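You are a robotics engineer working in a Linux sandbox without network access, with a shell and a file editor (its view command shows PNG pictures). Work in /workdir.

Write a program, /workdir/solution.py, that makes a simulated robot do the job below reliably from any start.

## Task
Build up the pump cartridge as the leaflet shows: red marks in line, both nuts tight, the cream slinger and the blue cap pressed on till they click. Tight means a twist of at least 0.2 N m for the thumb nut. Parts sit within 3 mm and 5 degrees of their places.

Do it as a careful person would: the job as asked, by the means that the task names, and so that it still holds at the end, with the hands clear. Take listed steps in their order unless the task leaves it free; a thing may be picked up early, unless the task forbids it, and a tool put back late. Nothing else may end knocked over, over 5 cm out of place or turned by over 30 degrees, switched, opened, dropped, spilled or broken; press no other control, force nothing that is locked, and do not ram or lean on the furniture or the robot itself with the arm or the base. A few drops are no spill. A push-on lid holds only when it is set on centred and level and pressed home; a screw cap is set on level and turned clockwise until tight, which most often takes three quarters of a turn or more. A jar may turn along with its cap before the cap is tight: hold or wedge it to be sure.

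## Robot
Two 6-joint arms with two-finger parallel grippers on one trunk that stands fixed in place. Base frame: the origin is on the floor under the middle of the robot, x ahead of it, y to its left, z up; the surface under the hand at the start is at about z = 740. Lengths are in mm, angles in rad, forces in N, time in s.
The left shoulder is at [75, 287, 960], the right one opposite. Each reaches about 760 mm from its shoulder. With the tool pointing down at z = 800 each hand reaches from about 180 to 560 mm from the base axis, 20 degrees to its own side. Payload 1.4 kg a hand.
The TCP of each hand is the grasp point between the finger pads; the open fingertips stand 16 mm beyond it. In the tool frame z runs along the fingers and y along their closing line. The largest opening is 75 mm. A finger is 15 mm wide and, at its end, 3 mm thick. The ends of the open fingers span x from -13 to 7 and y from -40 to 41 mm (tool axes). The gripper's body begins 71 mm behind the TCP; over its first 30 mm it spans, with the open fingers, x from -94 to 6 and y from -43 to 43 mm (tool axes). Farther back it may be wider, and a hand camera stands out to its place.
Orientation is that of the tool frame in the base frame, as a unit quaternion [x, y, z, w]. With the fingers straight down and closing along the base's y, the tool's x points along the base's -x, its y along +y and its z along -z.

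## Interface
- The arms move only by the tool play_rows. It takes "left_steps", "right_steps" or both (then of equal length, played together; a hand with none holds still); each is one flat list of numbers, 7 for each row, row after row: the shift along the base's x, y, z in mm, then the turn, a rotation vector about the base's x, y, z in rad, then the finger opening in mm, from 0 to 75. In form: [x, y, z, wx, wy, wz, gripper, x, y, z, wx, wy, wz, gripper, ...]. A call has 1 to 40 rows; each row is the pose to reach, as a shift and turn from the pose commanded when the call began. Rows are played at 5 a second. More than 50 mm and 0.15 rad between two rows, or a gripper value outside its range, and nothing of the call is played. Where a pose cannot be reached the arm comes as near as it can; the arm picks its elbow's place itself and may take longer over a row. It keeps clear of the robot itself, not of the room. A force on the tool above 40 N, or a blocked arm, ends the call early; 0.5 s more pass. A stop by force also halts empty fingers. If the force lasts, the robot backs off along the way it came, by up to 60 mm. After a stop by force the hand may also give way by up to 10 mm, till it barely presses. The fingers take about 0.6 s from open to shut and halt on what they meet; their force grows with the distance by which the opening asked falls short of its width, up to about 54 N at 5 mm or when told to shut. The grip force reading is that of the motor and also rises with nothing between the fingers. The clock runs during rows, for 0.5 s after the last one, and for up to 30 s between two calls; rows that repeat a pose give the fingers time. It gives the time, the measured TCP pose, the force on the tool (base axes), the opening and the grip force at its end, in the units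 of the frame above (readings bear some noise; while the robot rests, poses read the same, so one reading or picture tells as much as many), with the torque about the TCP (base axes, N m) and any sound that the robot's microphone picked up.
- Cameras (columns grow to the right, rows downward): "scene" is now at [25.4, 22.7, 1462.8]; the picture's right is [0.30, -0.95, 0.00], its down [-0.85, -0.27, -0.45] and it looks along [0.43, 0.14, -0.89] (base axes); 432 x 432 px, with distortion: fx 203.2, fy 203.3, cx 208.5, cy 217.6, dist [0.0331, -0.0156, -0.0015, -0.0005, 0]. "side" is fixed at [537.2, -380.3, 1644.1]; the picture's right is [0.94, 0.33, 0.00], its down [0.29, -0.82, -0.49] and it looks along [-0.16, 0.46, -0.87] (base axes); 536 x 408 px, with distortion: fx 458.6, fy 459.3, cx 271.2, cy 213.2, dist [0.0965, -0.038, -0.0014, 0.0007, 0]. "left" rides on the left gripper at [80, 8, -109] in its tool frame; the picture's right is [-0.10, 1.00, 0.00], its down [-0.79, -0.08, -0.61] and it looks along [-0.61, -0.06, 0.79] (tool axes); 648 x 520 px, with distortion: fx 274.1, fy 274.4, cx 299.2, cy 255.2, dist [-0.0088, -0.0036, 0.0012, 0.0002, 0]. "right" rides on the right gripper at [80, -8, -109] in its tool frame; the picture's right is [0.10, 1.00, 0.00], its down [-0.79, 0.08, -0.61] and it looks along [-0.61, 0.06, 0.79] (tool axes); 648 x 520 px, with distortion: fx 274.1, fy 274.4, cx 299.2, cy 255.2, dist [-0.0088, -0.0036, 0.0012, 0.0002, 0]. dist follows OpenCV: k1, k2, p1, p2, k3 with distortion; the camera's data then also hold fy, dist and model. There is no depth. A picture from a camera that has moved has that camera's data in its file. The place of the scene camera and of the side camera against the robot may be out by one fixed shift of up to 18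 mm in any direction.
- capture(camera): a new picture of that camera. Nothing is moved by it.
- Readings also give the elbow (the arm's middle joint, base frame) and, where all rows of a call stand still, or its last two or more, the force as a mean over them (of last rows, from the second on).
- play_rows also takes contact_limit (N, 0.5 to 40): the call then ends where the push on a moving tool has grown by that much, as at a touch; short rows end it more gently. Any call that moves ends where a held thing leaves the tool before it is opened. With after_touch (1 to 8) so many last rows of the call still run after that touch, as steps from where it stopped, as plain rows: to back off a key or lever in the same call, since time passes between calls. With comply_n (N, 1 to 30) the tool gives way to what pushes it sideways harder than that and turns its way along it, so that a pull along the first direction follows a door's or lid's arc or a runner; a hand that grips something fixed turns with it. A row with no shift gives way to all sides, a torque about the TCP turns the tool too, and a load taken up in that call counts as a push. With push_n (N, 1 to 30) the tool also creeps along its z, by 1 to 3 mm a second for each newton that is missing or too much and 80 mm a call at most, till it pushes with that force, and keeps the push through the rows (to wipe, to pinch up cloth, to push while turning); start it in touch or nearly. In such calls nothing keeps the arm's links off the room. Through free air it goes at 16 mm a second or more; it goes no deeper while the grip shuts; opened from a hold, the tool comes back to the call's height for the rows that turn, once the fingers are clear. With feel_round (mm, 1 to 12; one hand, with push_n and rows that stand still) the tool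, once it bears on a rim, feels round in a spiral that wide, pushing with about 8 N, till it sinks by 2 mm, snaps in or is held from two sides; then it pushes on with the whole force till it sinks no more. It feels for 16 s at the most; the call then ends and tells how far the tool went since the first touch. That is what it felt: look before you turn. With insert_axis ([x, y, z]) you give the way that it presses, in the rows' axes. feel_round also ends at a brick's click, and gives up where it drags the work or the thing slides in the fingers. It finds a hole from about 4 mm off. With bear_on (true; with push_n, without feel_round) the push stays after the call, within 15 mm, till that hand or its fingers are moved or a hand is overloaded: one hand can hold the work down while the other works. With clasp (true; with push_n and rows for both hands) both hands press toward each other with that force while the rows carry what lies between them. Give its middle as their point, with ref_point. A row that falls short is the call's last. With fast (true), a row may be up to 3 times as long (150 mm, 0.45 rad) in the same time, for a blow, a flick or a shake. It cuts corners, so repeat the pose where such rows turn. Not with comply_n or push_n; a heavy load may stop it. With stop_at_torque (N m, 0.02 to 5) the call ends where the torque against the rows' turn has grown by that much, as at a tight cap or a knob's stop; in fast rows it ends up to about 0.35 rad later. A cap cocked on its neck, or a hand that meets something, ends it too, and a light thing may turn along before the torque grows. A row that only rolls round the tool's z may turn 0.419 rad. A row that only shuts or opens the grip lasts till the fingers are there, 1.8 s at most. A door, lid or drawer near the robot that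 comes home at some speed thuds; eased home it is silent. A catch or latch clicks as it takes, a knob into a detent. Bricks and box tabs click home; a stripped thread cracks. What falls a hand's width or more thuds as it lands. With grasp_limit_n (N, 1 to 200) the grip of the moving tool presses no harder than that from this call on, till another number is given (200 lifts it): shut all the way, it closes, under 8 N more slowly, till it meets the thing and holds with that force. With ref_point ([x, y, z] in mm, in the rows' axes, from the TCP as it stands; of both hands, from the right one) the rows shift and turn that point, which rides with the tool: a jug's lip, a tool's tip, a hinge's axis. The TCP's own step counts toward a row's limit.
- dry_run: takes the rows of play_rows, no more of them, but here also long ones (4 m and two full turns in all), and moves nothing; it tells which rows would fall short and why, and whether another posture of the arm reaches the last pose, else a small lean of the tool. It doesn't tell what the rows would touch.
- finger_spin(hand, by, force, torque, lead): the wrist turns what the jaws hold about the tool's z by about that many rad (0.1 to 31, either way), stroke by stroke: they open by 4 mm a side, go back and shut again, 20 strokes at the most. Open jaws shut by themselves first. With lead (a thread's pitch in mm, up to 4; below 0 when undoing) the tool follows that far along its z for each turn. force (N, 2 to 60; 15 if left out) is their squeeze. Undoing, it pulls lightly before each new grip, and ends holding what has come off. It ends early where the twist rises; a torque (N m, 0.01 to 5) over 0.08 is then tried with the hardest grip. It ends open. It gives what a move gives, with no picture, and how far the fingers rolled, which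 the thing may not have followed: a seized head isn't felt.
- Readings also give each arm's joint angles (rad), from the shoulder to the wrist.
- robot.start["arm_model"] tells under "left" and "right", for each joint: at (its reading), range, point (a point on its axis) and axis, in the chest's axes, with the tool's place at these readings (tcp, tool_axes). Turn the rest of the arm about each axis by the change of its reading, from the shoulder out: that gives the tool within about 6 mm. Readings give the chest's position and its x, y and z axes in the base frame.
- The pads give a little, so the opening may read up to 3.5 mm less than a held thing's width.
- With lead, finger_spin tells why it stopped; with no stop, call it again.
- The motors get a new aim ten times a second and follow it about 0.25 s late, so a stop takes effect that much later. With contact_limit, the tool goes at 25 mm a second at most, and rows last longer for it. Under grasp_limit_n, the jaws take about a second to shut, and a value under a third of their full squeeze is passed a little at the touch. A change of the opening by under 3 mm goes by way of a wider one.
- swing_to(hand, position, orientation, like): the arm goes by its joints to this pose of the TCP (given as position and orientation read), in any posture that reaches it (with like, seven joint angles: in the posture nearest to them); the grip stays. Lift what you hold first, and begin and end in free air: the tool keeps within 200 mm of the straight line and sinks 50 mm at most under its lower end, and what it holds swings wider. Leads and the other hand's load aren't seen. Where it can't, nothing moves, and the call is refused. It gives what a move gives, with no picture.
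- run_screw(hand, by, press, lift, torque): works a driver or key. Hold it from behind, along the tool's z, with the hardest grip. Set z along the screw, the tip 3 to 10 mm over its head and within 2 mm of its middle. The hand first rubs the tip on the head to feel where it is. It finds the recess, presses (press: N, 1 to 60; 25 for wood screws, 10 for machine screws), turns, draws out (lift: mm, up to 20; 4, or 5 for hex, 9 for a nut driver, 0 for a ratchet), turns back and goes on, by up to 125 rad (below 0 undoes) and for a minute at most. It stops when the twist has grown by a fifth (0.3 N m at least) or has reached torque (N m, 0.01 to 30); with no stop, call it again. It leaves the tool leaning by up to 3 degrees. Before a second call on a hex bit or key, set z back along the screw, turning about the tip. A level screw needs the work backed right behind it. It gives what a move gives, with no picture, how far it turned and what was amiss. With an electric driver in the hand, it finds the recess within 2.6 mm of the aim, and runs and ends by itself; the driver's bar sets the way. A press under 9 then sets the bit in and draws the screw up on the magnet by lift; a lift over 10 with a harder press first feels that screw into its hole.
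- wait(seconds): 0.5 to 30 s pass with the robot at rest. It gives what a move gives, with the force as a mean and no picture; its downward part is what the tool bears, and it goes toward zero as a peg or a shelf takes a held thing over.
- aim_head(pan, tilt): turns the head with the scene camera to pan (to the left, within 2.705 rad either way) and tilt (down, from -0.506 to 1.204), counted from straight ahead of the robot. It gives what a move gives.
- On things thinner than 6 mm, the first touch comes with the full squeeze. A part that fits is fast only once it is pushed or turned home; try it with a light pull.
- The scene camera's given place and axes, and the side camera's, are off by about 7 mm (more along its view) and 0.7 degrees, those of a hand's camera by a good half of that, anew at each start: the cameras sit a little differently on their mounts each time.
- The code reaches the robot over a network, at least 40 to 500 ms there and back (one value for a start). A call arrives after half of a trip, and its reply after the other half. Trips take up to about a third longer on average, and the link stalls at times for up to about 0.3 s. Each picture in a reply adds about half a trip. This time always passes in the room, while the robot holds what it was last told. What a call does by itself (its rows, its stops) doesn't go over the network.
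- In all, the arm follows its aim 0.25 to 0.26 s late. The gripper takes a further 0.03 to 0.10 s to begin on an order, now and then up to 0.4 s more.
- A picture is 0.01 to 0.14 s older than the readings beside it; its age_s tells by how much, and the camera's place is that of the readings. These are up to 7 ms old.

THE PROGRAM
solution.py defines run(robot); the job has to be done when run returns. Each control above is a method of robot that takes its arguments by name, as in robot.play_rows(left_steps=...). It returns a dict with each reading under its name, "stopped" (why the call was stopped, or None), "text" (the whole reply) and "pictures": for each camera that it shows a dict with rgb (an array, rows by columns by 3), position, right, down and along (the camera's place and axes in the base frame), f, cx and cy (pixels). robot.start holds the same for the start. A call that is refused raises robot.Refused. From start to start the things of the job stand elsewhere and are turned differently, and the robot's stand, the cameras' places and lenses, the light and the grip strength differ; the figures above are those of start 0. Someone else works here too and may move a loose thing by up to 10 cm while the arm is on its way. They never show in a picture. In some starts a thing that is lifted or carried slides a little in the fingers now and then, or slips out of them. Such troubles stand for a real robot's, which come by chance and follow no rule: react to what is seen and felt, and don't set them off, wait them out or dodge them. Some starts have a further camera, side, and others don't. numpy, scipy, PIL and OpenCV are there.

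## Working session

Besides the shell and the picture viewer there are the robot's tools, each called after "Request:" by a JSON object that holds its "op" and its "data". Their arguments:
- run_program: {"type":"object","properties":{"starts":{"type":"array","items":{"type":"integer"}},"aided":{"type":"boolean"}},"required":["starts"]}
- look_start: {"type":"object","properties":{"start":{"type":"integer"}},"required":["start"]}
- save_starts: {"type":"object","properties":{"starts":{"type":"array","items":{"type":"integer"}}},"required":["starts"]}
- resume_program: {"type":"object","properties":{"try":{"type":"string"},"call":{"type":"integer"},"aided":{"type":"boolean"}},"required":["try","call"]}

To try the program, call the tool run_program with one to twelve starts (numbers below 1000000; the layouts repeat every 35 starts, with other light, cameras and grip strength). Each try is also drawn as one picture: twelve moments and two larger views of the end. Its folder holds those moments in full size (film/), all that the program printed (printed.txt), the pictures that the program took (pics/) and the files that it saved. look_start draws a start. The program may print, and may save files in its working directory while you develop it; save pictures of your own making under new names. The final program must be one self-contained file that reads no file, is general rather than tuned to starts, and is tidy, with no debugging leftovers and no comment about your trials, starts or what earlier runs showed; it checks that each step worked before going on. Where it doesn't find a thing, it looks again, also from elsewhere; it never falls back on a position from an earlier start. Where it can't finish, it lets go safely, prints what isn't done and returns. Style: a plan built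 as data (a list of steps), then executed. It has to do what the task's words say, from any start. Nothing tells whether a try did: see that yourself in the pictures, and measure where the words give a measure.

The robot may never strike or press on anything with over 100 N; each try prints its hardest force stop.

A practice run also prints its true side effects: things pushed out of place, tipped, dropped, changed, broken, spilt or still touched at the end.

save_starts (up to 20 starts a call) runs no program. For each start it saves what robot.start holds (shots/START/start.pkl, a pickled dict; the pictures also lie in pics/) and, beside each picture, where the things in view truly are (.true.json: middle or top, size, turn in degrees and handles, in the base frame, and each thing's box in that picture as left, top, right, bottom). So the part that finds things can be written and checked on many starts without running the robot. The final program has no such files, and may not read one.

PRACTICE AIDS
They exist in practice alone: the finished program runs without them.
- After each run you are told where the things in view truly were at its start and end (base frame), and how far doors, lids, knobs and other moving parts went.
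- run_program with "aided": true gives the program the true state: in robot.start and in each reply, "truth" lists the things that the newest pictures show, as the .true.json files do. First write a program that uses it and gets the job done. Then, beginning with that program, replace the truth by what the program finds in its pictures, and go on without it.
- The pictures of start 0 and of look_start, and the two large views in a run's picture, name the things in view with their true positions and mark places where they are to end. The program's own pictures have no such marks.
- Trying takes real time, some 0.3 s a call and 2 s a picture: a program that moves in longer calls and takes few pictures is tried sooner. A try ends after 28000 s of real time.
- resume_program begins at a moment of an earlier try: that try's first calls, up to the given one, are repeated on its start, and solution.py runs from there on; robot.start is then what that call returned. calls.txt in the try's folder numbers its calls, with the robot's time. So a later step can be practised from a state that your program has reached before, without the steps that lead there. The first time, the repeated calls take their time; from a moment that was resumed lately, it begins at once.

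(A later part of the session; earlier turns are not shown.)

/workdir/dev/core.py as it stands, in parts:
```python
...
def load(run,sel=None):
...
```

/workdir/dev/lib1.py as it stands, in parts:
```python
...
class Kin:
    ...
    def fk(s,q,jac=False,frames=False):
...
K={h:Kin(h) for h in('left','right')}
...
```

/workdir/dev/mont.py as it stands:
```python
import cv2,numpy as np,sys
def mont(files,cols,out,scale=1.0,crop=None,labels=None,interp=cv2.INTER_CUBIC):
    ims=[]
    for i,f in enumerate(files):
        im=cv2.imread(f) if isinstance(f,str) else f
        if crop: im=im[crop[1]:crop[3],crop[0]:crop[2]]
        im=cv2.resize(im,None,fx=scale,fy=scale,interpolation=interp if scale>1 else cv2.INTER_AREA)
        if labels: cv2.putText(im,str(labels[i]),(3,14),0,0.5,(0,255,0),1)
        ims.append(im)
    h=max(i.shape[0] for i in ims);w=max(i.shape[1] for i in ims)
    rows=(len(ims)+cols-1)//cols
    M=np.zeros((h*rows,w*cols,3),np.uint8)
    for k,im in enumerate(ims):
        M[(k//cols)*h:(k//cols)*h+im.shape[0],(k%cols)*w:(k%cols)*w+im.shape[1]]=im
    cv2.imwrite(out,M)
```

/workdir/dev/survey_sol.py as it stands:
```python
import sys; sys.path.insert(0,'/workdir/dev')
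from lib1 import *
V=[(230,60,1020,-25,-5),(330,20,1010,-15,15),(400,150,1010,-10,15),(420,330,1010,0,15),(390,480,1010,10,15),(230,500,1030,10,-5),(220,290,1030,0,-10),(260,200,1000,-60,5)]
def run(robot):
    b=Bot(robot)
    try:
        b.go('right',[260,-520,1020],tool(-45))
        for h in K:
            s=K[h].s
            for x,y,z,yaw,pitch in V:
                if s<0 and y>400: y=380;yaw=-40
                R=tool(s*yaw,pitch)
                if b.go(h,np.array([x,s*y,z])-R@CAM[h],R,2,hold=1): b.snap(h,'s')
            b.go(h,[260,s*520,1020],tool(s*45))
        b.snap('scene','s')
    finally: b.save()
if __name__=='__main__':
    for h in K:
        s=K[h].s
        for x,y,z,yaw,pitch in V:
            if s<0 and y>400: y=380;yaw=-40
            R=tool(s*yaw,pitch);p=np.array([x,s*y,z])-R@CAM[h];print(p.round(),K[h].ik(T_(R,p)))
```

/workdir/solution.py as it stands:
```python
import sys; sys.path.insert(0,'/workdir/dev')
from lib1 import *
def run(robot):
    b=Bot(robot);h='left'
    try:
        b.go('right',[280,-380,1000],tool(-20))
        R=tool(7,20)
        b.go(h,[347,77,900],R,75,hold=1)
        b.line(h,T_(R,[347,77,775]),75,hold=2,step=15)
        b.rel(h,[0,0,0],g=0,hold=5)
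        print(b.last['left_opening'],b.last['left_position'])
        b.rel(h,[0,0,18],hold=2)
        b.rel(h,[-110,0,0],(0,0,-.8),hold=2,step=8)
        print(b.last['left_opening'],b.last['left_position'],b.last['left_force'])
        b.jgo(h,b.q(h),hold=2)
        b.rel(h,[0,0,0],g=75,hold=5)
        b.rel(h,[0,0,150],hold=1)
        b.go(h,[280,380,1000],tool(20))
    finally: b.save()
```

Request:
{"op": "run_program", "data": {"starts": [26], "aided": true}}

```text
start 26: the program ran to its end; ended at 21 s after 10 calls; force stops 0; side effects: none; picture: runs/012_start26/film.png
truly, at the start (base frame, mm): cartridge stand middle [341.0, 77.0, 794.0], turned 7.0 degrees; thick stator ring middle [239.0, 262.0, 759.0], turned 150.0 degrees; middle plate middle [492.0, 545.0, 760.0], turned 154.0 degrees; thin stator ring middle [259.0, 560.0, 762.0], turned 71.0 degrees; end cover middle [484.0, 421.0, 761.0], turned -38.0 degrees; tall rotor middle [529.0, 195.0, 766.0], turned -118.0 degrees; short rotor middle [259.0, 452.0, 777.0], turned 41.0 degrees; long vane middle [281.0, -90.0, 760.0], turned -90.0 degrees; short vane middle [455.0, 24.0, 748.0], turned -54.0 degrees; dowel pin middle [346.0, -90.0, 759.0], turned -90.0 degrees; clamp washer middle [346.0, -200.0, 764.0], turned -90.0 degrees; long vane middle [281.0, -145.0, 760.0], turned -90.0 degrees; short vane middle [206.0, -96.0, 748.0], turned 100.0 degrees; dowel pin middle [346.0, -145.0, 759.0], turned -90.0 degrees; clamp washer middle [346.0, -255.0, 764.0], turned -90.0 degrees; bearing bush middle [460.0, 163.0, 748.0], turned 79.0 degrees
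truly, at the end (base frame, mm): cartridge stand middle [273.0, 65.0, 794.0], turned -39.0 degrees; thick stator ring middle [239.0, 262.0, 759.0], turned 150.0 degrees; middle plate middle [492.0, 545.0, 760.0], turned 154.0 degrees; thin stator ring middle [259.0, 560.0, 762.0], turned 71.0 degrees; end cover middle [484.0, 421.0, 761.0], turned -38.0 degrees; tall rotor middle [529.0, 195.0, 766.0], turned -118.0 degrees; short rotor middle [259.0, 452.0, 777.0], turned 41.0 degrees; long vane middle [281.0, -90.0, 760.0], turned -90.0 degrees; short vane middle [455.0, 24.0, 748.0], turned -54.0 degrees; dowel pin middle [346.0, -90.0, 759.0], turned -90.0 degrees; clamp washer middle [346.0, -200.0, 764.0], turned -90.0 degrees; long vane middle [281.0, -145.0, 760.0], turned -90.0 degrees; short vane middle [206.0, -96.0, 748.0], turned 100.0 degrees; dowel pin middle [346.0, -145.0, 759.0], turned -90.0 degrees; clamp washer middle [346.0, -255.0, 764.0], turned -90.0 degrees; bearing bush middle [460.0, 163.0, 748.0], turned 79.0 degrees
60.1 [347.7, 73.2, 776.9]
59.7 [270.7, 56.0, 788.4] [20.2, -14.7, -24.9]
8 play_rows None ["left hand out of reach, approached as far as the arm can: row 1 (row 1: the arm would meet the robot's body; short by 36.0 mm and 0.122 rad)"]
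```

```bash
cd /workdir; sed -e 's/\[260,-520,1020\],tool(-45)/[280,-420,990],tool(-30)/' -e 's/\[260,s\*520,1020\],tool(s\*45)/[280,s*420,990],tool(s*30)/' dev/survey_sol.py > solution.py; cat > dev/t16.py <<'E'
from lib1 import *
import glob
A=[];B=[]
for f in glob.glob('/workdir/runs/0{09,10,12}*/log.pkl')+glob.glob('/workdir/runs/009*/log.pkl')+glob.glob('/workdir/runs/010*/log.pkl')+glob.glob('/workdir/runs/012*/log.pkl')+glob.glob('/workdir/runs/011*/log.pkl'):
    for n,kw,r in pickle.load(open(f,'rb')):
        if n=='play_rows':
            if r['stopped'] or 'out of reach' in r['text']: break
            h=r['hand'];T,Jm=K[h].fk(r['qm'],True);Jm[:3]/=1000
            A.append(r['qc']-r['qm']);B.append(-Jm.T@np.r_[r[h+'_force'],r[h+'_wrist_torque']])
A=np.array(A);B=np.array(B);print(len(A))
for j in range(6):
    k=A[:,j]@B[:,j]/(A[:,j]@A[:,j]);i=np.argsort(-abs(A[:,j]))[:4];print(j,k,np.std(B[:,j]-k*A[:,j]),A[i,j],B[i,j]/A[i,j])
E
cd dev; python t16.py
```

```text
216
0 28.2113116974461 0.2118611909631572 [ 0.0235  0.0099  0.0073 -0.0072] [62.8219  1.6705 61.7821 37.9033]
1 36.70088915203943 0.4467835470550498 [-0.0663 -0.0396 -0.0148 -0.0133] [72.3755 89.5709 14.2132  9.8219]
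2 28.236141901281744 0.6367678994573444 [0.0259 0.0222 0.0216 0.0204] [ 71.0964 -58.6302 142.9179  54.7254]
3 12.111056980112208 0.47907729734434207 [ 0.1678  0.0592 -0.0174 -0.0149] [ 15.061    7.7505 -95.8703  45.2684]
4 2.1687200460702476 0.09351710182449735 [-0.03   -0.0115 -0.0104  0.0104] [  3.3676   2.7556 -11.7316   2.2436]
5 3.731677077914745 0.04487445346351392 [ 0.0309 -0.0135 -0.0101  0.0094] [ 8.4032  1.0222 -1.4055  4.7888]
```

Request:
{"op": "run_program", "data": {"starts": [117,118,119,120,121,122,123,124,125,126,127,128], "aided": true}}

```text
start 117: the program ran to its end; ended at 51 s after 36 calls; force stops 0; side effects: none; picture: runs/013_start117/film.png
truly, at the start (base frame, mm): cartridge stand middle [498.0, 97.0, 794.0], turned -16.0 degrees; thick stator ring middle [351.0, 348.0, 766.0], turned 41.0 degrees; middle plate middle [406.0, 529.0, 760.0], turned -22.0 degrees; thin stator ring middle [279.0, 570.0, 758.0], turned -57.0 degrees; end cover middle [589.0, 439.0, 754.0], turned -84.0 degrees; tall rotor middle [580.0, 556.0, 764.0], turned 34.0 degrees; short rotor middle [491.0, 423.0, 777.0], turned 19.0 degrees; long vane middle [346.0, -82.0, 760.0], turned -92.0 degrees; short vane middle [401.0, -10.0, 748.0], turned -113.0 degrees; dowel pin middle [411.0, -85.0, 759.0], turned -92.0 degrees; clamp washer middle [407.0, -195.0, 764.0], turned -92.0 degrees; long vane middle [344.0, -137.0, 760.0], turned -92.0 degrees; short vane middle [290.0, 115.0, 748.0], turned -135.0 degrees; dowel pin middle [409.0, -140.0, 759.0], turned -92.0 degrees; clamp washer middle [404.0, -250.0, 764.0], turned -92.0 degrees; bearing bush middle [264.0, -275.0, 748.0], turned 119.0 degrees
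truly, at the end (base frame, mm): cartridge stand middle [498.0, 97.0, 794.0], turned -16.0 degrees; thick stator ring middle [351.0, 348.0, 766.0], turned 41.0 degrees; middle plate middle [406.0, 529.0, 760.0], turned -22.0 degrees; thin stator ring middle [279.0, 570.0, 758.0], turned -57.0 degrees; end cover middle [589.0, 439.0, 754.0], turned -84.0 degrees; tall rotor middle [580.0, 556.0, 764.0], turned 34.0 degrees; short rotor middle [491.0, 423.0, 777.0], turned 19.0 degrees; long vane middle [346.0, -82.0, 760.0], turned -92.0 degrees; dowel pin middle [411.0, -85.0, 759.0], turned -92.0 degrees; clamp washer middle [407.0, -195.0, 764.0], turned -92.0 degrees; long vane middle [344.0, -137.0, 760.0], turned -92.0 degrees; short vane middle [290.0, 115.0, 748.0], turned -135.0 degrees; dowel pin middle [409.0, -140.0, 759.0], turned -92.0 degrees; clamp washer middle [404.0, -250.0, 764.0], turned -92.0 degrees; bearing bush middle [264.0, -275.0, 748.0], turned 119.0 degrees; exhaust valve middle [423.0, 227.0, 750.0], turned 180.0 degrees

start 118: the program ran to its end; ended at 46 s after 36 calls; force stops 0; side effects: none; picture: runs/013_start118/film.png
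truly, at the start (base frame, mm): cartridge stand middle [419.0, 189.0, 794.0], turned -179.0 degrees; thick stator ring middle [565.0, 560.0, 766.0], turned 22.0 degrees; middle plate middle [393.0, 517.0, 760.0], turned -148.0 degrees; thin stator ring middle [263.0, 591.0, 757.0], turned -90.0 degrees; end cover middle [340.0, 399.0, 761.0], turned 0.0 degrees; tall rotor middle [292.0, 228.0, 766.0], turned 38.0 degrees; short rotor middle [549.0, 375.0, 777.0], turned -106.0 degrees; long vane middle [331.0, -40.0, 760.0], turned -90.0 degrees; dowel pin middle [396.0, -40.0, 759.0], turned -90.0 degrees; clamp washer middle [396.0, -150.0, 764.0], turned -90.0 degrees; long vane middle [331.0, -95.0, 760.0], turned -90.0 degrees; short vane middle [489.0, 96.0, 748.0], turned 65.0 degrees; dowel pin middle [396.0, -95.0, 759.0], turned -90.0 degrees; clamp washer middle [396.0, -205.0, 764.0], turned -90.0 degrees; bearing bush middle [263.0, -6.0, 748.0], turned 147.0 degrees; exhaust valve middle [297.0, 108.0, 750.0], turned 148.0 degrees
truly, at the end (base frame, mm): cartridge stand middle [419.0, 189.0, 794.0], turned -179.0 degrees; thick stator ring middle [565.0, 560.0, 766.0], turned 22.0 degrees; middle plate middle [393.0, 517.0, 760.0], turned -148.0 degrees; thin stator ring middle [263.0, 591.0, 757.0], turned -90.0 degrees; end cover middle [340.0, 399.0, 761.0], turned 0.0 degrees; tall rotor middle [292.0, 228.0, 766.0], turned 38.0 degrees; short rotor middle [549.0, 375.0, 777.0], turned -106.0 degrees; long vane middle [331.0, -40.0, 760.0], turned -90.0 degrees; short vane middle [665.0, -174.0, 748.0], turned 52.0 degrees; dowel pin middle [396.0, -40.0, 759.0], turned -90.0 degrees; clamp washer middle [396.0, -150.0, 764.0], turned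 -90.0 degrees; long vane middle [331.0, -95.0, 760.0], turned -90.0 degrees; short vane middle [489.0, 96.0, 748.0], turned 65.0 degrees; dowel pin middle [396.0, -95.0, 759.0], turned -90.0 degrees; clamp washer middle [396.0, -205.0, 764.0], turned -90.0 degrees; bearing bush middle [263.0, -6.0, 748.0], turned 147.0 degrees

start 119: the program ran to its end; ended at 42 s after 36 calls; force stops 0; side effects: none; picture: runs/013_start119/film.png
truly, at the start (base frame, mm): cartridge stand middle [616.0, 75.0, 794.0], turned 178.0 degrees; thick stator ring middle [405.0, 385.0, 766.0], turned 174.0 degrees; middle plate middle [541.0, 402.0, 760.0], turned 173.0 degrees; thin stator ring middle [627.0, 497.0, 763.0], turned 166.0 degrees; end cover middle [390.0, 212.0, 746.0], turned 93.0 degrees; tall rotor middle [533.0, 207.0, 766.0], turned 6.0 degrees; short rotor middle [518.0, 312.0, 777.0], turned 149.0 degrees; long vane middle [431.0, -90.0, 760.0], turned -90.0 degrees; short vane middle [349.0, -174.0, 748.0], turned 90.0 degrees; dowel pin middle [496.0, -90.0, 759.0], turned -90.0 degrees; clamp washer middle [496.0, -200.0, 764.0], turned -90.0 degrees; long vane middle [431.0, -145.0, 760.0], turned -90.0 degrees; short vane middle [716.0, -90.0, 748.0], turned -54.0 degrees; dowel pin middle [496.0, -145.0, 759.0], turned -90.0 degrees; clamp washer middle [496.0, -255.0, 764.0], turned -90.0 degrees; bearing bush middle [482.0, 112.0, 748.0], turned 8.0 degrees
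truly, at the end (base frame, mm): cartridge stand middle [616.0, 75.0, 794.0], turned 178.0 degrees; thick stator ring middle [405.0, 385.0, 766.0], turned 174.0 degrees; middle plate middle [541.0, 402.0, 760.0], turned 173.0 degrees; thin stator ring middle [627.0, 497.0, 763.0], turned 166.0 degrees; end cover middle [390.0, 212.0, 746.0], turned 93.0 degrees; tall rotor middle [533.0, 207.0, 766.0], turned 6.0 degrees; short rotor middle [518.0, 312.0, 777.0], turned 149.0 degrees; long vane middle [431.0, -90.0, 760.0], turned -90.0 degrees; short vane middle [349.0, -174.0, 748.0], turned 90.0 degrees; dowel pin middle [496.0, -90.0, 759.0], turned -90.0 degrees; clamp washer middle [496.0, -200.0, 764.0], turned -90.0 degrees; long vane middle [431.0, -145.0, 760.0], turned -90.0 degrees; short vane middle [716.0, -90.0, 748.0], turned -54.0 degrees; dowel pin middle [496.0, -145.0, 759.0], turned -90.0 degrees; clamp washer middle [496.0, -255.0, 764.0], turned -90.0 degrees; bearing bush middle [482.0, 112.0, 748.0], turned 8.0 degrees

start 120: the program ran to its end; ended at 44 s after 36 calls; force stops 0; side effects: none; picture: runs/013_start120/film.png
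truly, at the start (base frame, mm): cartridge stand middle [611.0, 284.0, 794.0], turned 8.0 degrees; thick stator ring middle [411.0, 299.0, 751.0], turned 162.0 degrees; middle plate middle [672.0, 474.0, 757.0], turned 80.0 degrees; thin stator ring middle [424.0, 623.0, 763.0], turned 173.0 degrees; end cover middle [475.0, 176.0, 746.0], turned 93.0 degrees; tall rotor middle [566.0, 763.0, 766.0], turned 54.0 degrees; short rotor middle [473.0, 388.0, 769.0], turned -17.0 degrees; long vane middle [431.0, 60.0, 760.0], turned -90.0 degrees; short vane middle [566.0, 191.0, 748.0], turned -50.0 degrees; dowel pin middle [496.0, 60.0, 759.0], turned -90.0 degrees; clamp washer middle [496.0, -50.0, 764.0], turned -90.0 degrees; long vane middle [431.0, 5.0, 760.0], turned -90.0 degrees; short vane middle [356.0, 84.0, 748.0], turned -142.0 degrees; dowel pin middle [496.0, 5.0, 759.0], turned -90.0 degrees; clamp washer middle [496.0, -105.0, 764.0], turned -90.0 degrees; bearing bush middle [452.0, -191.0, 748.0], turned 41.0 degrees
truly, at the end (base frame, mm): cartridge stand middle [611.0, 284.0, 794.0], turned 8.0 degrees; thick stator ring middle [411.0, 299.0, 751.0], turned 162.0 degrees; middle plate middle [672.0, 474.0, 757.0], turned 80.0 degrees; thin stator ring middle [424.0, 623.0, 763.0], turned 173.0 degrees; end cover middle [475.0, 176.0, 746.0], turned 93.0 degrees; tall rotor middle [566.0, 763.0, 766.0], turned 54.0 degrees; short rotor middle [473.0, 388.0, 769.0], turned -17.0 degrees; long vane middle [431.0, 60.0, 760.0], turned -90.0 degrees; short vane middle [566.0, 191.0, 748.0], turned -50.0 degrees; dowel pin middle [496.0, 60.0, 759.0], turned -90.0 degrees; clamp washer middle [496.0, -50.0, 764.0], turned -90.0 degrees; long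 vane middle [431.0, 5.0, 760.0], turned -90.0 degrees; short vane middle [356.0, 84.0, 748.0], turned -142.0 degrees; dowel pin middle [496.0, 5.0, 759.0], turned -90.0 degrees; clamp washer middle [496.0, -105.0, 764.0], turned -90.0 degrees; bearing bush middle [452.0, -191.0, 748.0], turned 41.0 degrees
2 play_rows None ['the right forearm leant on something, up to 25 N']
3 play_rows None ['the right forearm leant on something, up to 23 N']
5 play_rows None ['the right forearm leant on something, up to 23 N']
7 play_rows None ['the right forearm leant on something, up to 23 N']
9 play_rows None ['the right forearm leant on something, up to 24 N']
11 play_rows None ['the right forearm leant on something, up to 24 N']
13 play_rows None ['the right forearm leant on something, up to 24 N']
15 play_rows None ['the right forearm leant on something, up to 24 N']
17 play_rows None ['the right forearm leant on something, up to 23 N']
19 play_rows None ['the right forearm leant on something, up to 24 N']
20 play_rows stopped in row 4 (right hand): the arm was blocked; the commanded pose is now the measured one ['the right forearm leant on something, up to 30 N', 'stops so far: 1', 'stopped in row 4 (right hand): the arm was blocked; the commanded pose is now the measured one']
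22 play_rows None ['stops so far: 1']
24 play_rows None ['stops so far: 1']
26 play_rows None ['stops so far: 1']
28 play_rows None ['stops so far: 1']
30 play_rows None ['stops so far: 1']
32 play_rows None ['stops so far: 1']
34 play_rows None ['stops so far: 1']
36 play_rows stopped in row 12 (right hand): the arm was blocked (forearm on something outside); the commanded pose is now the measured one ['the right forearm leant on something, up to 29 N', 'stops so far: 2', 'stopped in row 12 (right hand): the arm was blocked (forearm on something outside); the commanded pose is now the measured one']

start 121: the program ran to its end; ended at 47 s after 36 calls; force stops 0; side effects: none; picture: runs/013_start121/film.png
truly, at the start (base frame, mm): cartridge stand middle [520.0, 303.0, 794.0], turned 80.0 degrees; thick stator ring middle [388.0, 350.0, 751.0], turned 116.0 degrees; middle plate middle [392.0, 633.0, 760.0], turned 29.0 degrees; thin stator ring middle [624.0, 676.0, 757.0], turned 171.0 degrees; end cover middle [357.0, 506.0, 761.0], turned -122.0 degrees; tall rotor middle [609.0, 169.0, 766.0], turned 6.0 degrees; short rotor middle [257.0, 650.0, 762.0], turned -172.0 degrees; long vane middle [331.0, 60.0, 760.0], turned -90.0 degrees; short vane middle [426.0, 240.0, 748.0], turned 129.0 degrees; dowel pin middle [396.0, 60.0, 759.0], turned -90.0 degrees; clamp washer middle [396.0, -50.0, 764.0], turned -90.0 degrees; long vane middle [331.0, 5.0, 760.0], turned -90.0 degrees; dowel pin middle [396.0, 5.0, 759.0], turned -90.0 degrees; clamp washer middle [396.0, -105.0, 764.0], turned -90.0 degrees; bearing bush middle [633.0, -98.0, 748.0], turned -78.0 degrees; exhaust valve middle [417.0, 183.0, 750.0], turned -156.0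 degrees
truly, at the end (base frame, mm): cartridge stand middle [520.0, 303.0, 794.0], turned 80.0 degrees; thick stator ring middle [388.0, 350.0, 751.0], turned 116.0 degrees; middle plate middle [392.0, 633.0, 760.0], turned 29.0 degrees; thin stator ring middle [624.0, 676.0, 757.0], turned 171.0 degrees; end cover middle [357.0, 506.0, 761.0], turned -122.0 degrees; tall rotor middle [609.0, 169.0, 766.0], turned 6.0 degrees; short rotor middle [257.0, 650.0, 762.0], turned -172.0 degrees; long vane middle [331.0, 60.0, 760.0], turned -90.0 degrees; short vane middle [426.0, 240.0, 748.0], turned 129.0 degrees; dowel pin middle [396.0, 60.0, 759.0], turned -90.0 degrees; clamp washer middle [396.0, -50.0, 764.0], turned -90.0 degrees; long vane middle [331.0, 5.0, 760.0], turned -90.0 degrees; short vane middle [617.0, -135.0, 748.0], turned 127.0 degrees; dowel pin middle [396.0, 5.0, 759.0], turned -90.0 degrees; clamp washer middle [396.0, -105.0, 764.0], turned -90.0 degrees; bearing bush middle [633.0, -98.0, 748.0], turned -78.0 degrees
2 play_rows stopped in row 4 (right hand): the arm was blocked (forearm on something outside); the commanded pose is now the measured one ['the right forearm leant on something, up to 10 N', 'stops so far: 1', 'stopped in row 4 (right hand): the arm was blocked (forearm on something outside); the commanded pose is now the measured one']
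3 play_rows None ['stops so far: 1']
5 play_rows None ['stops so far: 1']
7 play_rows None ['stops so far: 1']
9 play_rows None ['stops so far: 1']
11 play_rows None ['stops so far: 1']
13 play_rows None ['stops so far: 1']
15 play_rows None ['stops so far: 1']
17 play_rows None ['stops so far: 1']
19 play_rows None ['stops so far: 1']
20 play_rows None ['stops so far: 1']
22 play_rows None ['stops so far: 1']
24 play_rows None ['stops so far: 1']
26 play_rows None ['stops so far: 1']
28 play_rows None ['stops so far: 1']
30 play_rows None ['stops so far: 1']
32 play_rows None ['stops so far: 1']
34 play_rows None ['stops so far: 1']
36 play_rows stopped in row 12 (right hand): the arm was blocked (forearm on something outside); the commanded pose is now the measured one ['the right forearm leant on something, up to 32 N', 'stops so far: 2', 'stopped in row 12 (right hand): the arm was blocked (forearm on something outside); the commanded pose is now the measured one']

start 122: the program ran to its end; ended at 45 s after 36 calls; force stops 0; side effects: none; picture: runs/013_start122/film.png
truly, at the start (base frame, mm): cartridge stand middle [471.0, 264.0, 794.0], turned 8.0 degrees; thick stator ring middle [298.0, 222.0, 751.0], turned -93.0 degrees; middle plate middle [407.0, 652.0, 760.0], turned 106.0 degrees; thin stator ring middle [257.0, 586.0, 756.0], turned -83.0 degrees; end cover middle [529.0, 471.0, 761.0], turned -99.0 degrees; tall rotor middle [283.0, 484.0, 764.0], turned -3.0 degrees; short rotor middle [580.0, 612.0, 770.0], turned -34.0 degrees; long vane middle [331.0, 10.0, 760.0], turned -90.0 degrees; short vane middle [412.0, 137.0, 748.0], turned -27.0 degrees; dowel pin middle [396.0, 10.0, 759.0], turned -90.0 degrees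; clamp washer middle [396.0, -100.0, 764.0], turned -90.0 degrees; long vane middle [331.0, -45.0, 760.0], turned -90.0 degrees; short vane middle [267.0, -203.0, 748.0], turned 175.0 degrees; dowel pin middle [396.0, -45.0, 759.0], turned -90.0 degrees; clamp washer middle [396.0, -155.0, 764.0], turned -90.0 degrees; bearing bush middle [261.0, -79.0, 748.0], turned -12.0 degrees
truly, at the end (base frame, mm): cartridge stand middle [471.0, 264.0, 794.0], turned 8.0 degrees; thick stator ring middle [298.0, 222.0, 751.0], turned -93.0 degrees; middle plate middle [407.0, 652.0, 760.0], turned 106.0 degrees; thin stator ring middle [257.0, 586.0, 756.0], turned -83.0 degrees; end cover middle [529.0, 471.0, 761.0], turned -99.0 degrees; tall rotor middle [283.0, 484.0, 764.0], turned -3.0 degrees; short rotor middle [580.0, 612.0, 770.0], turned -34.0 degrees; long vane middle [331.0, 10.0, 760.0], turned -90.0 degrees; short vane middle [412.0, 137.0, 748.0], turned -27.0 degrees; dowel pin middle [396.0, 10.0, 759.0], turned -90.0 degrees; clamp washer middle [396.0, -100.0, 764.0], turned -90.0 degrees; long vane middle [331.0, -45.0, 760.0], turned -90.0 degrees; short vane middle [267.0, -203.0, 748.0], turned 175.0 degrees; dowel pin middle [396.0, -45.0, 759.0], turned -90.0 degrees; clamp washer middle [396.0, -155.0, 764.0], turned -90.0 degrees; bearing bush middle [261.0, -79.0, 748.0], turned -12.0 degrees
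2 play_rows None ['the right forearm leant on something, up to 4 N']
3 play_rows None ['the right forearm leant on something, up to 7 N']
5 play_rows None ['the right forearm leant on something, up to 5 N']
7 play_rows None ['the right forearm leant on something, up to 6 N']
9 play_rows None ['the right forearm leant on something, up to 7 N']
11 play_rows None ['the right forearm leant on something, up to 7 N']
13 play_rows None ['the right forearm leant on something, up to 7 N']
15 play_rows None ['the right forearm leant on something, up to 7 N']
17 play_rows None ['the right forearm leant on something, up to 6 N']
19 play_rows None ['the right forearm leant on something, up to 7 N']
20 play_rows None ['the right forearm leant on something, up to 5 N']
36 play_rows None ['the right forearm leant on something, up to 9 N']

start 123: the program ran to its end; ended at 53 s after 36 calls; force stops 0; side effects: none; picture: runs/013_start123/film.png
truly, at the start (base frame, mm): cartridge stand middle [594.0, 178.0, 794.0], turned -133.0 degrees; thick stator ring middle [404.0, 578.0, 763.0], turned -117.0 degrees; middle plate middle [397.0, 456.0, 760.0], turned -157.0 degrees; thin stator ring middle [615.0, 620.0, 757.0], turned -92.0 degrees; end cover middle [390.0, 255.0, 746.0], turned -122.0 degrees; tall rotor middle [506.0, 665.0, 766.0], turned -69.0 degrees; short rotor middle [646.0, 443.0, 777.0], turned -85.0 degrees; long vane middle [449.0, -41.0, 760.0], turned -91.0 degrees; short vane middle [396.0, 86.0, 748.0], turned -111.0 degrees; dowel pin middle [514.0, -43.0, 759.0], turned -91.0 degrees; clamp washer middle [512.0, -153.0, 764.0], turned -91.0 degrees; long vane middle [448.0, -96.0, 760.0], turned -91.0 degrees; short vane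 middle [429.0, 116.0, 748.0], turned 170.0 degrees; dowel pin middle [513.0, -98.0, 759.0], turned -91.0 degrees; clamp washer middle [511.0, -208.0, 764.0], turned -91.0 degrees; bearing bush middle [524.0, -342.0, 748.0], turned -121.0 degrees
truly, at the end (base frame, mm): cartridge stand middle [594.0, 178.0, 794.0], turned -133.0 degrees; thick stator ring middle [404.0, 578.0, 763.0], turned -117.0 degrees; middle plate middle [397.0, 456.0, 760.0], turned -157.0 degrees; thin stator ring middle [615.0, 620.0, 757.0], turned -92.0 degrees; end cover middle [390.0, 255.0, 746.0], turned -122.0 degrees; tall rotor middle [506.0, 665.0, 766.0], turned -69.0 degrees; short rotor middle [646.0, 443.0, 777.0], turned -85.0 degrees; long vane middle [449.0, -41.0, 760.0], turned -91.0 degrees; short vane middle [396.0, 86.0, 748.0], turned -111.0 degrees; dowel pin middle [514.0, -43.0, 759.0], turned -91.0 degrees; clamp washer middle [512.0, -153.0, 764.0], turned -91.0 degrees; long vane middle [448.0, -96.0, 760.0], turned -91.0 degrees; short vane middle [429.0, 116.0, 748.0], turned 170.0 degrees; dowel pin middle [513.0, -98.0, 759.0], turned -91.0 degrees; clamp washer middle [511.0, -208.0, 764.0], turned -91.0 degrees; bearing bush middle [524.0, -342.0, 748.0], turned -121.0 degrees

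start 124: the program ran to its end; ended at 42 s after 36 calls; force stops 0; side effects: none; picture: runs/013_start124/film.png
truly, at the start (base frame, mm): cartridge stand middle [566.0, 116.0, 794.0], turned 52.0 degrees; thick stator ring middle [394.0, 255.0, 761.0], turned 142.0 degrees; middle plate middle [524.0, 515.0, 760.0], turned 172.0 degrees; thin stator ring middle [526.0, 378.0, 763.0], turned -88.0 degrees; end cover middle [396.0, 97.0, 746.0], turned -65.0 degrees; tall rotor middle [673.0, 542.0, 764.0], turned 11.0 degrees; short rotor middle [431.0, 352.0, 777.0], turned 71.0 degrees; long vane middle [381.0, -90.0, 760.0], turned -90.0 degrees; short vane middle [410.0, -326.0, 748.0], turned 151.0 degrees; dowel pin middle [446.0, -90.0, 759.0], turned -90.0 degrees; clamp washer middle [446.0, -200.0, 764.0], turned -90.0 degrees; long vane middle [381.0, -145.0, 760.0], turned -90.0 degrees; short vane middle [303.0, -126.0, 748.0], turned -29.0 degrees; dowel pin middle [446.0, -145.0, 759.0], turned -90.0 degrees; clamp washer middle [446.0, -255.0, 764.0], turned -90.0 degrees; bearing bush middle [313.0, -238.0, 748.0], turned -14.0 degrees
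truly, at the end (base frame, mm): cartridge stand middle [566.0, 116.0, 794.0], turned 52.0 degrees; thick stator ring middle [394.0, 255.0, 761.0], turned 142.0 degrees; middle plate middle [524.0, 515.0, 760.0], turned 172.0 degrees; thin stator ring middle [526.0, 378.0, 763.0], turned -88.0 degrees; end cover middle [396.0, 97.0, 746.0], turned -65.0 degrees; tall rotor middle [673.0, 542.0, 764.0], turned 11.0 degrees; short rotor middle [431.0, 352.0, 777.0], turned 71.0 degrees; long vane middle [381.0, -90.0, 760.0], turned -90.0 degrees; short vane middle [410.0, -326.0, 748.0], turned 151.0 degrees; dowel pin middle [446.0, -90.0, 759.0], turned -90.0 degrees; clamp washer middle [446.0, -200.0, 764.0], turned -90.0 degrees; long vane middle [381.0, -145.0, 760.0], turned -90.0 degrees; short vane middle [303.0, -126.0, 748.0], turned -29.0 degrees; dowel pin middle [446.0, -145.0, 759.0], turned -90.0 degrees; clamp washer middle [446.0, -255.0, 764.0], turned -90.0 degrees; bearing bush middle [313.0, -238.0, 748.0], turned -14.0 degrees

start 125: the program ran to its end; ended at 54 s after 36 calls; force stops 0; side effects: none; picture: runs/013_start125/film.png
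truly, at the start (base frame, mm): cartridge stand middle [405.0, 194.0, 794.0], turned 84.0 degrees; thick stator ring middle [302.0, 403.0, 766.0], turned -27.0 degrees; middle plate middle [623.0, 568.0, 745.0], turned 76.0 degrees; thin stator ring middle [265.0, 648.0, 757.0], turned 84.0 degrees; end cover middle [492.0, 637.0, 761.0], turned 88.0 degrees; tall rotor middle [540.0, 342.0, 766.0], turned 58.0 degrees; short rotor middle [412.0, 611.0, 777.0], turned -121.0 degrees; long vane middle [331.0, 10.0, 760.0], turned -90.0 degrees; short vane middle [449.0, -270.0, 748.0], turned 124.0 degrees; dowel pin middle [396.0, 10.0, 759.0], turned -90.0 degrees; clamp washer middle [396.0, -100.0, 764.0], turned -90.0 degrees; long vane middle [331.0, -45.0, 760.0], turned -90.0 degrees; short vane middle [479.0, -276.0, 748.0], turned 150.0 degrees; dowel pin middle [396.0, -45.0, 759.0], turned -90.0 degrees; clamp washer middle [396.0, -155.0, 764.0], turned -90.0 degrees; bearing bush middle [336.0, 312.0, 748.0], turned -19.0 degrees
truly, at the end (base frame, mm): cartridge stand middle [405.0, 194.0, 794.0], turned 84.0 degrees; thick stator ring middle [302.0, 403.0, 766.0], turned -27.0 degrees; middle plate middle [623.0, 568.0, 745.0], turned 76.0 degrees; thin stator ring middle [265.0, 648.0, 757.0], turned 84.0 degrees; end cover middle [492.0, 637.0, 761.0], turned 88.0 degrees; tall rotor middle [540.0, 342.0, 766.0], turned 58.0 degrees; short rotor middle [412.0, 611.0, 777.0], turned -121.0 degrees; long vane middle [331.0, 10.0, 760.0], turned -90.0 degrees; short vane middle [449.0, -270.0, 748.0], turned 124.0 degrees; clamp washer middle [396.0, -100.0, 764.0], turned -90.0 degrees; long vane middle [331.0, -45.0, 760.0], turned -90.0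 degrees; short vane middle [479.0, -276.0, 748.0], turned 150.0 degrees; dowel pin middle [396.0, -45.0, 759.0], turned -90.0 degrees; clamp washer middle [396.0, -155.0, 764.0], turned -90.0 degrees; bearing bush middle [336.0, 312.0, 748.0], turned -19.0 degrees; exhaust valve middle [564.0, 228.0, 750.0], turned 97.0 degrees

start 126: the program ran to its end; ended at 55 s after 36 calls; force stops 0; side effects: none; picture: runs/013_start126/film.png
truly, at the start (base frame, mm): cartridge stand middle [517.0, 111.0, 794.0], turned -1.0 degrees; thick stator ring middle [293.0, 310.0, 766.0], turned 169.0 degrees; middle plate middle [510.0, 557.0, 758.0], turned 83.0 degrees; thin stator ring middle [325.0, 461.0, 763.0], turned 13.0 degrees; end cover middle [540.0, 305.0, 761.0], turned -134.0 degrees; tall rotor middle [578.0, 403.0, 764.0], turned -32.0 degrees; short rotor middle [416.0, 237.0, 762.0], turned 102.0 degrees; long vane middle [331.0, -90.0, 760.0], turned -90.0 degrees; short vane middle [252.0, -320.0, 748.0], turned -86.0 degrees; dowel pin middle [396.0, -90.0, 759.0], turned -90.0 degrees; clamp washer middle [396.0, -200.0, 764.0], turned -90.0 degrees; long vane middle [331.0, -145.0, 760.0], turned -90.0 degrees; short vane middle [256.0, -137.0, 748.0], turned 25.0 degrees; dowel pin middle [396.0, -145.0, 759.0], turned -90.0 degrees; clamp washer middle [396.0, -255.0, 764.0], turned -90.0 degrees; bearing bush middle [387.0, -378.0, 748.0], turned 23.0 degrees
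truly, at the end (base frame, mm): cartridge stand middle [517.0, 111.0, 794.0], turned -1.0 degrees; thick stator ring middle [293.0, 310.0, 766.0], turned 169.0 degrees; middle plate middle [510.0, 557.0, 758.0], turned 83.0 degrees; thin stator ring middle [325.0, 461.0, 763.0], turned 13.0 degrees; end cover middle [540.0, 305.0, 761.0], turned -134.0 degrees; tall rotor middle [578.0, 403.0, 764.0], turned -32.0 degrees; short rotor middle [416.0, 237.0, 762.0], turned 102.0 degrees; long vane middle [331.0, -90.0, 760.0], turned -90.0 degrees; short vane middle [252.0, -320.0, 748.0], turned -86.0 degrees; dowel pin middle [396.0, -90.0, 759.0], turned -90.0 degrees; clamp washer middle [396.0, -200.0, 764.0], turned -90.0 degrees; long vane middle [331.0, -145.0, 760.0], turned -90.0 degrees; short vane middle [256.0, -137.0, 748.0], turned 25.0 degrees; dowel pin middle [396.0, -145.0, 759.0], turned -90.0 degrees; clamp washer middle [396.0, -255.0, 764.0], turned -90.0 degrees; bearing bush middle [387.0, -378.0, 748.0], turned 23.0 degrees

start 127: the program ran to its end; ended at 43 s after 36 calls; force stops 0; side effects: none; picture: runs/013_start127/film.png
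truly, at the start (base frame, mm): cartridge stand middle [392.0, 139.0, 794.0], turned 105.0 degrees; thick stator ring middle [416.0, 515.0, 766.0], turned 30.0 degrees; middle plate middle [670.0, 542.0, 753.0], turned -40.0 degrees; thin stator ring middle [587.0, 271.0, 763.0], turned -82.0 degrees; end cover middle [496.0, 342.0, 761.0], turned -99.0 degrees; tall rotor middle [302.0, 417.0, 766.0], turned 150.0 degrees; short rotor middle [550.0, 483.0, 777.0], turned 110.0 degrees; long vane middle [381.0, -90.0, 760.0], turned -90.0 degrees; short vane middle [608.0, -29.0, 748.0], turned 151.0 degrees; dowel pin middle [446.0, -90.0, 759.0], turned -90.0 degrees; clamp washer middle [446.0, -200.0, 764.0], turned -90.0 degrees; long vane middle [381.0, -145.0, 760.0], turned -90.0 degrees; short vane middle [319.0, -101.0, 748.0], turned -167.0 degrees; dowel pin middle [446.0, -145.0, 759.0], turned -90.0 degrees; clamp washer middle [446.0, -255.0, 764.0], turned -90.0 degrees; bearing bush middle [520.0, 71.0, 748.0], turned -10.0 degrees
truly, at the end (base frame, mm): cartridge stand middle [392.0, 139.0, 794.0], turned 105.0 degrees; thick stator ring middle [416.0, 515.0, 766.0], turned 30.0 degrees; middle plate middle [670.0, 542.0, 753.0], turned -40.0 degrees; thin stator ring middle [587.0, 271.0, 763.0], turned -82.0 degrees; end cover middle [496.0, 342.0, 761.0], turned -99.0 degrees; tall rotor middle [302.0, 417.0, 766.0], turned 150.0 degrees; short rotor middle [550.0, 483.0, 777.0], turned 110.0 degrees; long vane middle [381.0, -90.0, 760.0], turned -90.0 degrees; short vane middle [608.0, -29.0, 748.0], turned 151.0 degrees; dowel pin middle [446.0, -90.0, 759.0], turned -90.0 degrees; clamp washer middle [446.0, -200.0, 764.0], turned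 -90.0 degrees; long vane middle [381.0, -145.0, 760.0], turned -90.0 degrees; short vane middle [319.0, -101.0, 748.0], turned -167.0 degrees; dowel pin middle [446.0, -145.0, 759.0], turned -90.0 degrees; clamp washer middle [446.0, -255.0, 764.0], turned -90.0 degrees; bearing bush middle [520.0, 71.0, 748.0], turned -10.0 degrees

start 128: the program ran to its end; ended at 45 s after 36 calls; force stops 0; side effects: none; picture: runs/013_start128/film.png
truly, at the start (base frame, mm): cartridge stand middle [424.0, 97.0, 794.0], turned -147.0 degrees; thick stator ring middle [621.0, 380.0, 766.0], turned -156.0 degrees; middle plate middle [639.0, 630.0, 755.0], turned -105.0 degrees; thin stator ring middle [482.0, 516.0, 763.0], turned -149.0 degrees; end cover middle [591.0, 208.0, 746.0], turned -47.0 degrees; tall rotor middle [467.0, 262.0, 766.0], turned 32.0 degrees; short rotor middle [713.0, 606.0, 762.0], turned 50.0 degrees; long vane middle [431.0, -40.0, 760.0], turned -90.0 degrees; short vane middle [520.0, -310.0, 748.0], turned 105.0 degrees; dowel pin middle [496.0, -40.0, 759.0], turned -90.0 degrees; clamp washer middle [496.0, -150.0, 764.0], turned -90.0 degrees; long vane middle [431.0, -95.0, 760.0], turned -90.0 degrees; short vane middle [442.0, -283.0, 748.0], turned -94.0 degrees; dowel pin middle [496.0, -95.0, 759.0], turned -90.0 degrees; clamp washer middle [496.0, -205.0, 764.0], turned -90.0 degrees; bearing bush middle [682.0, 89.0, 748.0], turned 128.0 degrees
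truly, at the end (base frame, mm): cartridge stand middle [424.0, 97.0, 794.0], turned -147.0 degrees; thick stator ring middle [621.0, 380.0, 766.0], turned -156.0 degrees; middle plate middle [639.0, 630.0, 755.0], turned -105.0 degrees; thin stator ring middle [482.0, 516.0, 763.0], turned -149.0 degrees; end cover middle [591.0, 208.0, 746.0], turned -47.0 degrees; tall rotor middle [467.0, 262.0, 766.0], turned 32.0 degrees; short rotor middle [713.0, 606.0, 762.0], turned 50.0 degrees; short vane middle [520.0, -310.0, 748.0], turned 105.0 degrees; dowel pin middle [496.0, -40.0, 759.0], turned -90.0 degrees; clamp washer middle [496.0, -150.0, 764.0], turned -90.0 degrees; long vane middle [431.0, -95.0, 760.0], turned -90.0 degrees; short vane middle [442.0, -283.0, 748.0], turned -94.0 degrees; dowel pin middle [496.0, -95.0, 759.0], turned -90.0 degrees; clamp washer middle [496.0, -205.0, 764.0], turned -90.0 degrees; bearing bush middle [682.0, 89.0, 748.0], turned 128.0 degrees; exhaust valve middle [552.0, -276.0, 750.0], turned -143.0 degrees
```

```bash
cd /workdir; ls runs/013_start120 runs/013_start120/film | head -50; cd dev; python - <<'E'
from mont import *
import glob
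f=[]
for s in (120,121,122):
    f+=glob.glob(f'/workdir/runs/013_start{s}/c*scene*.png')+sorted(glob.glob(f'/workdir/runs/013_start{s}/film/*'))[-1:]+glob.glob(f'/workdir/runs/013_start{s}/c014*.png')
mont([cv2.resize(cv2.imread(x),(600,480)) for x in f],3,'/workdir/v/a.png')
E
```

```text
runs/013_start120:
c001_left_s.png
c002_left_s.png
c003_left_s.png
c004_left_s.png
c005_left_s.png
c006_left_s.png
c007_left_s.png
c008_left_s.png
c009_right_s.png
c010_right_s.png
c011_right_s.png
c012_right_s.png
c013_right_s.png
c014_right_s.png
c015_right_s.png
c016_right_s.png
c017_scene_s.png
calls.txt
film
film.png
log.pkl
pics
printed.txt
solution.py

runs/013_start120/film:
00_0s.png
01_5s.png
02_11s.png
03_11s.png
04_17s.png
05_23s.png
06_28s.png
07_34s.png
08_41s.png
09_41s.png
10_44s.png
11_44s.png
```

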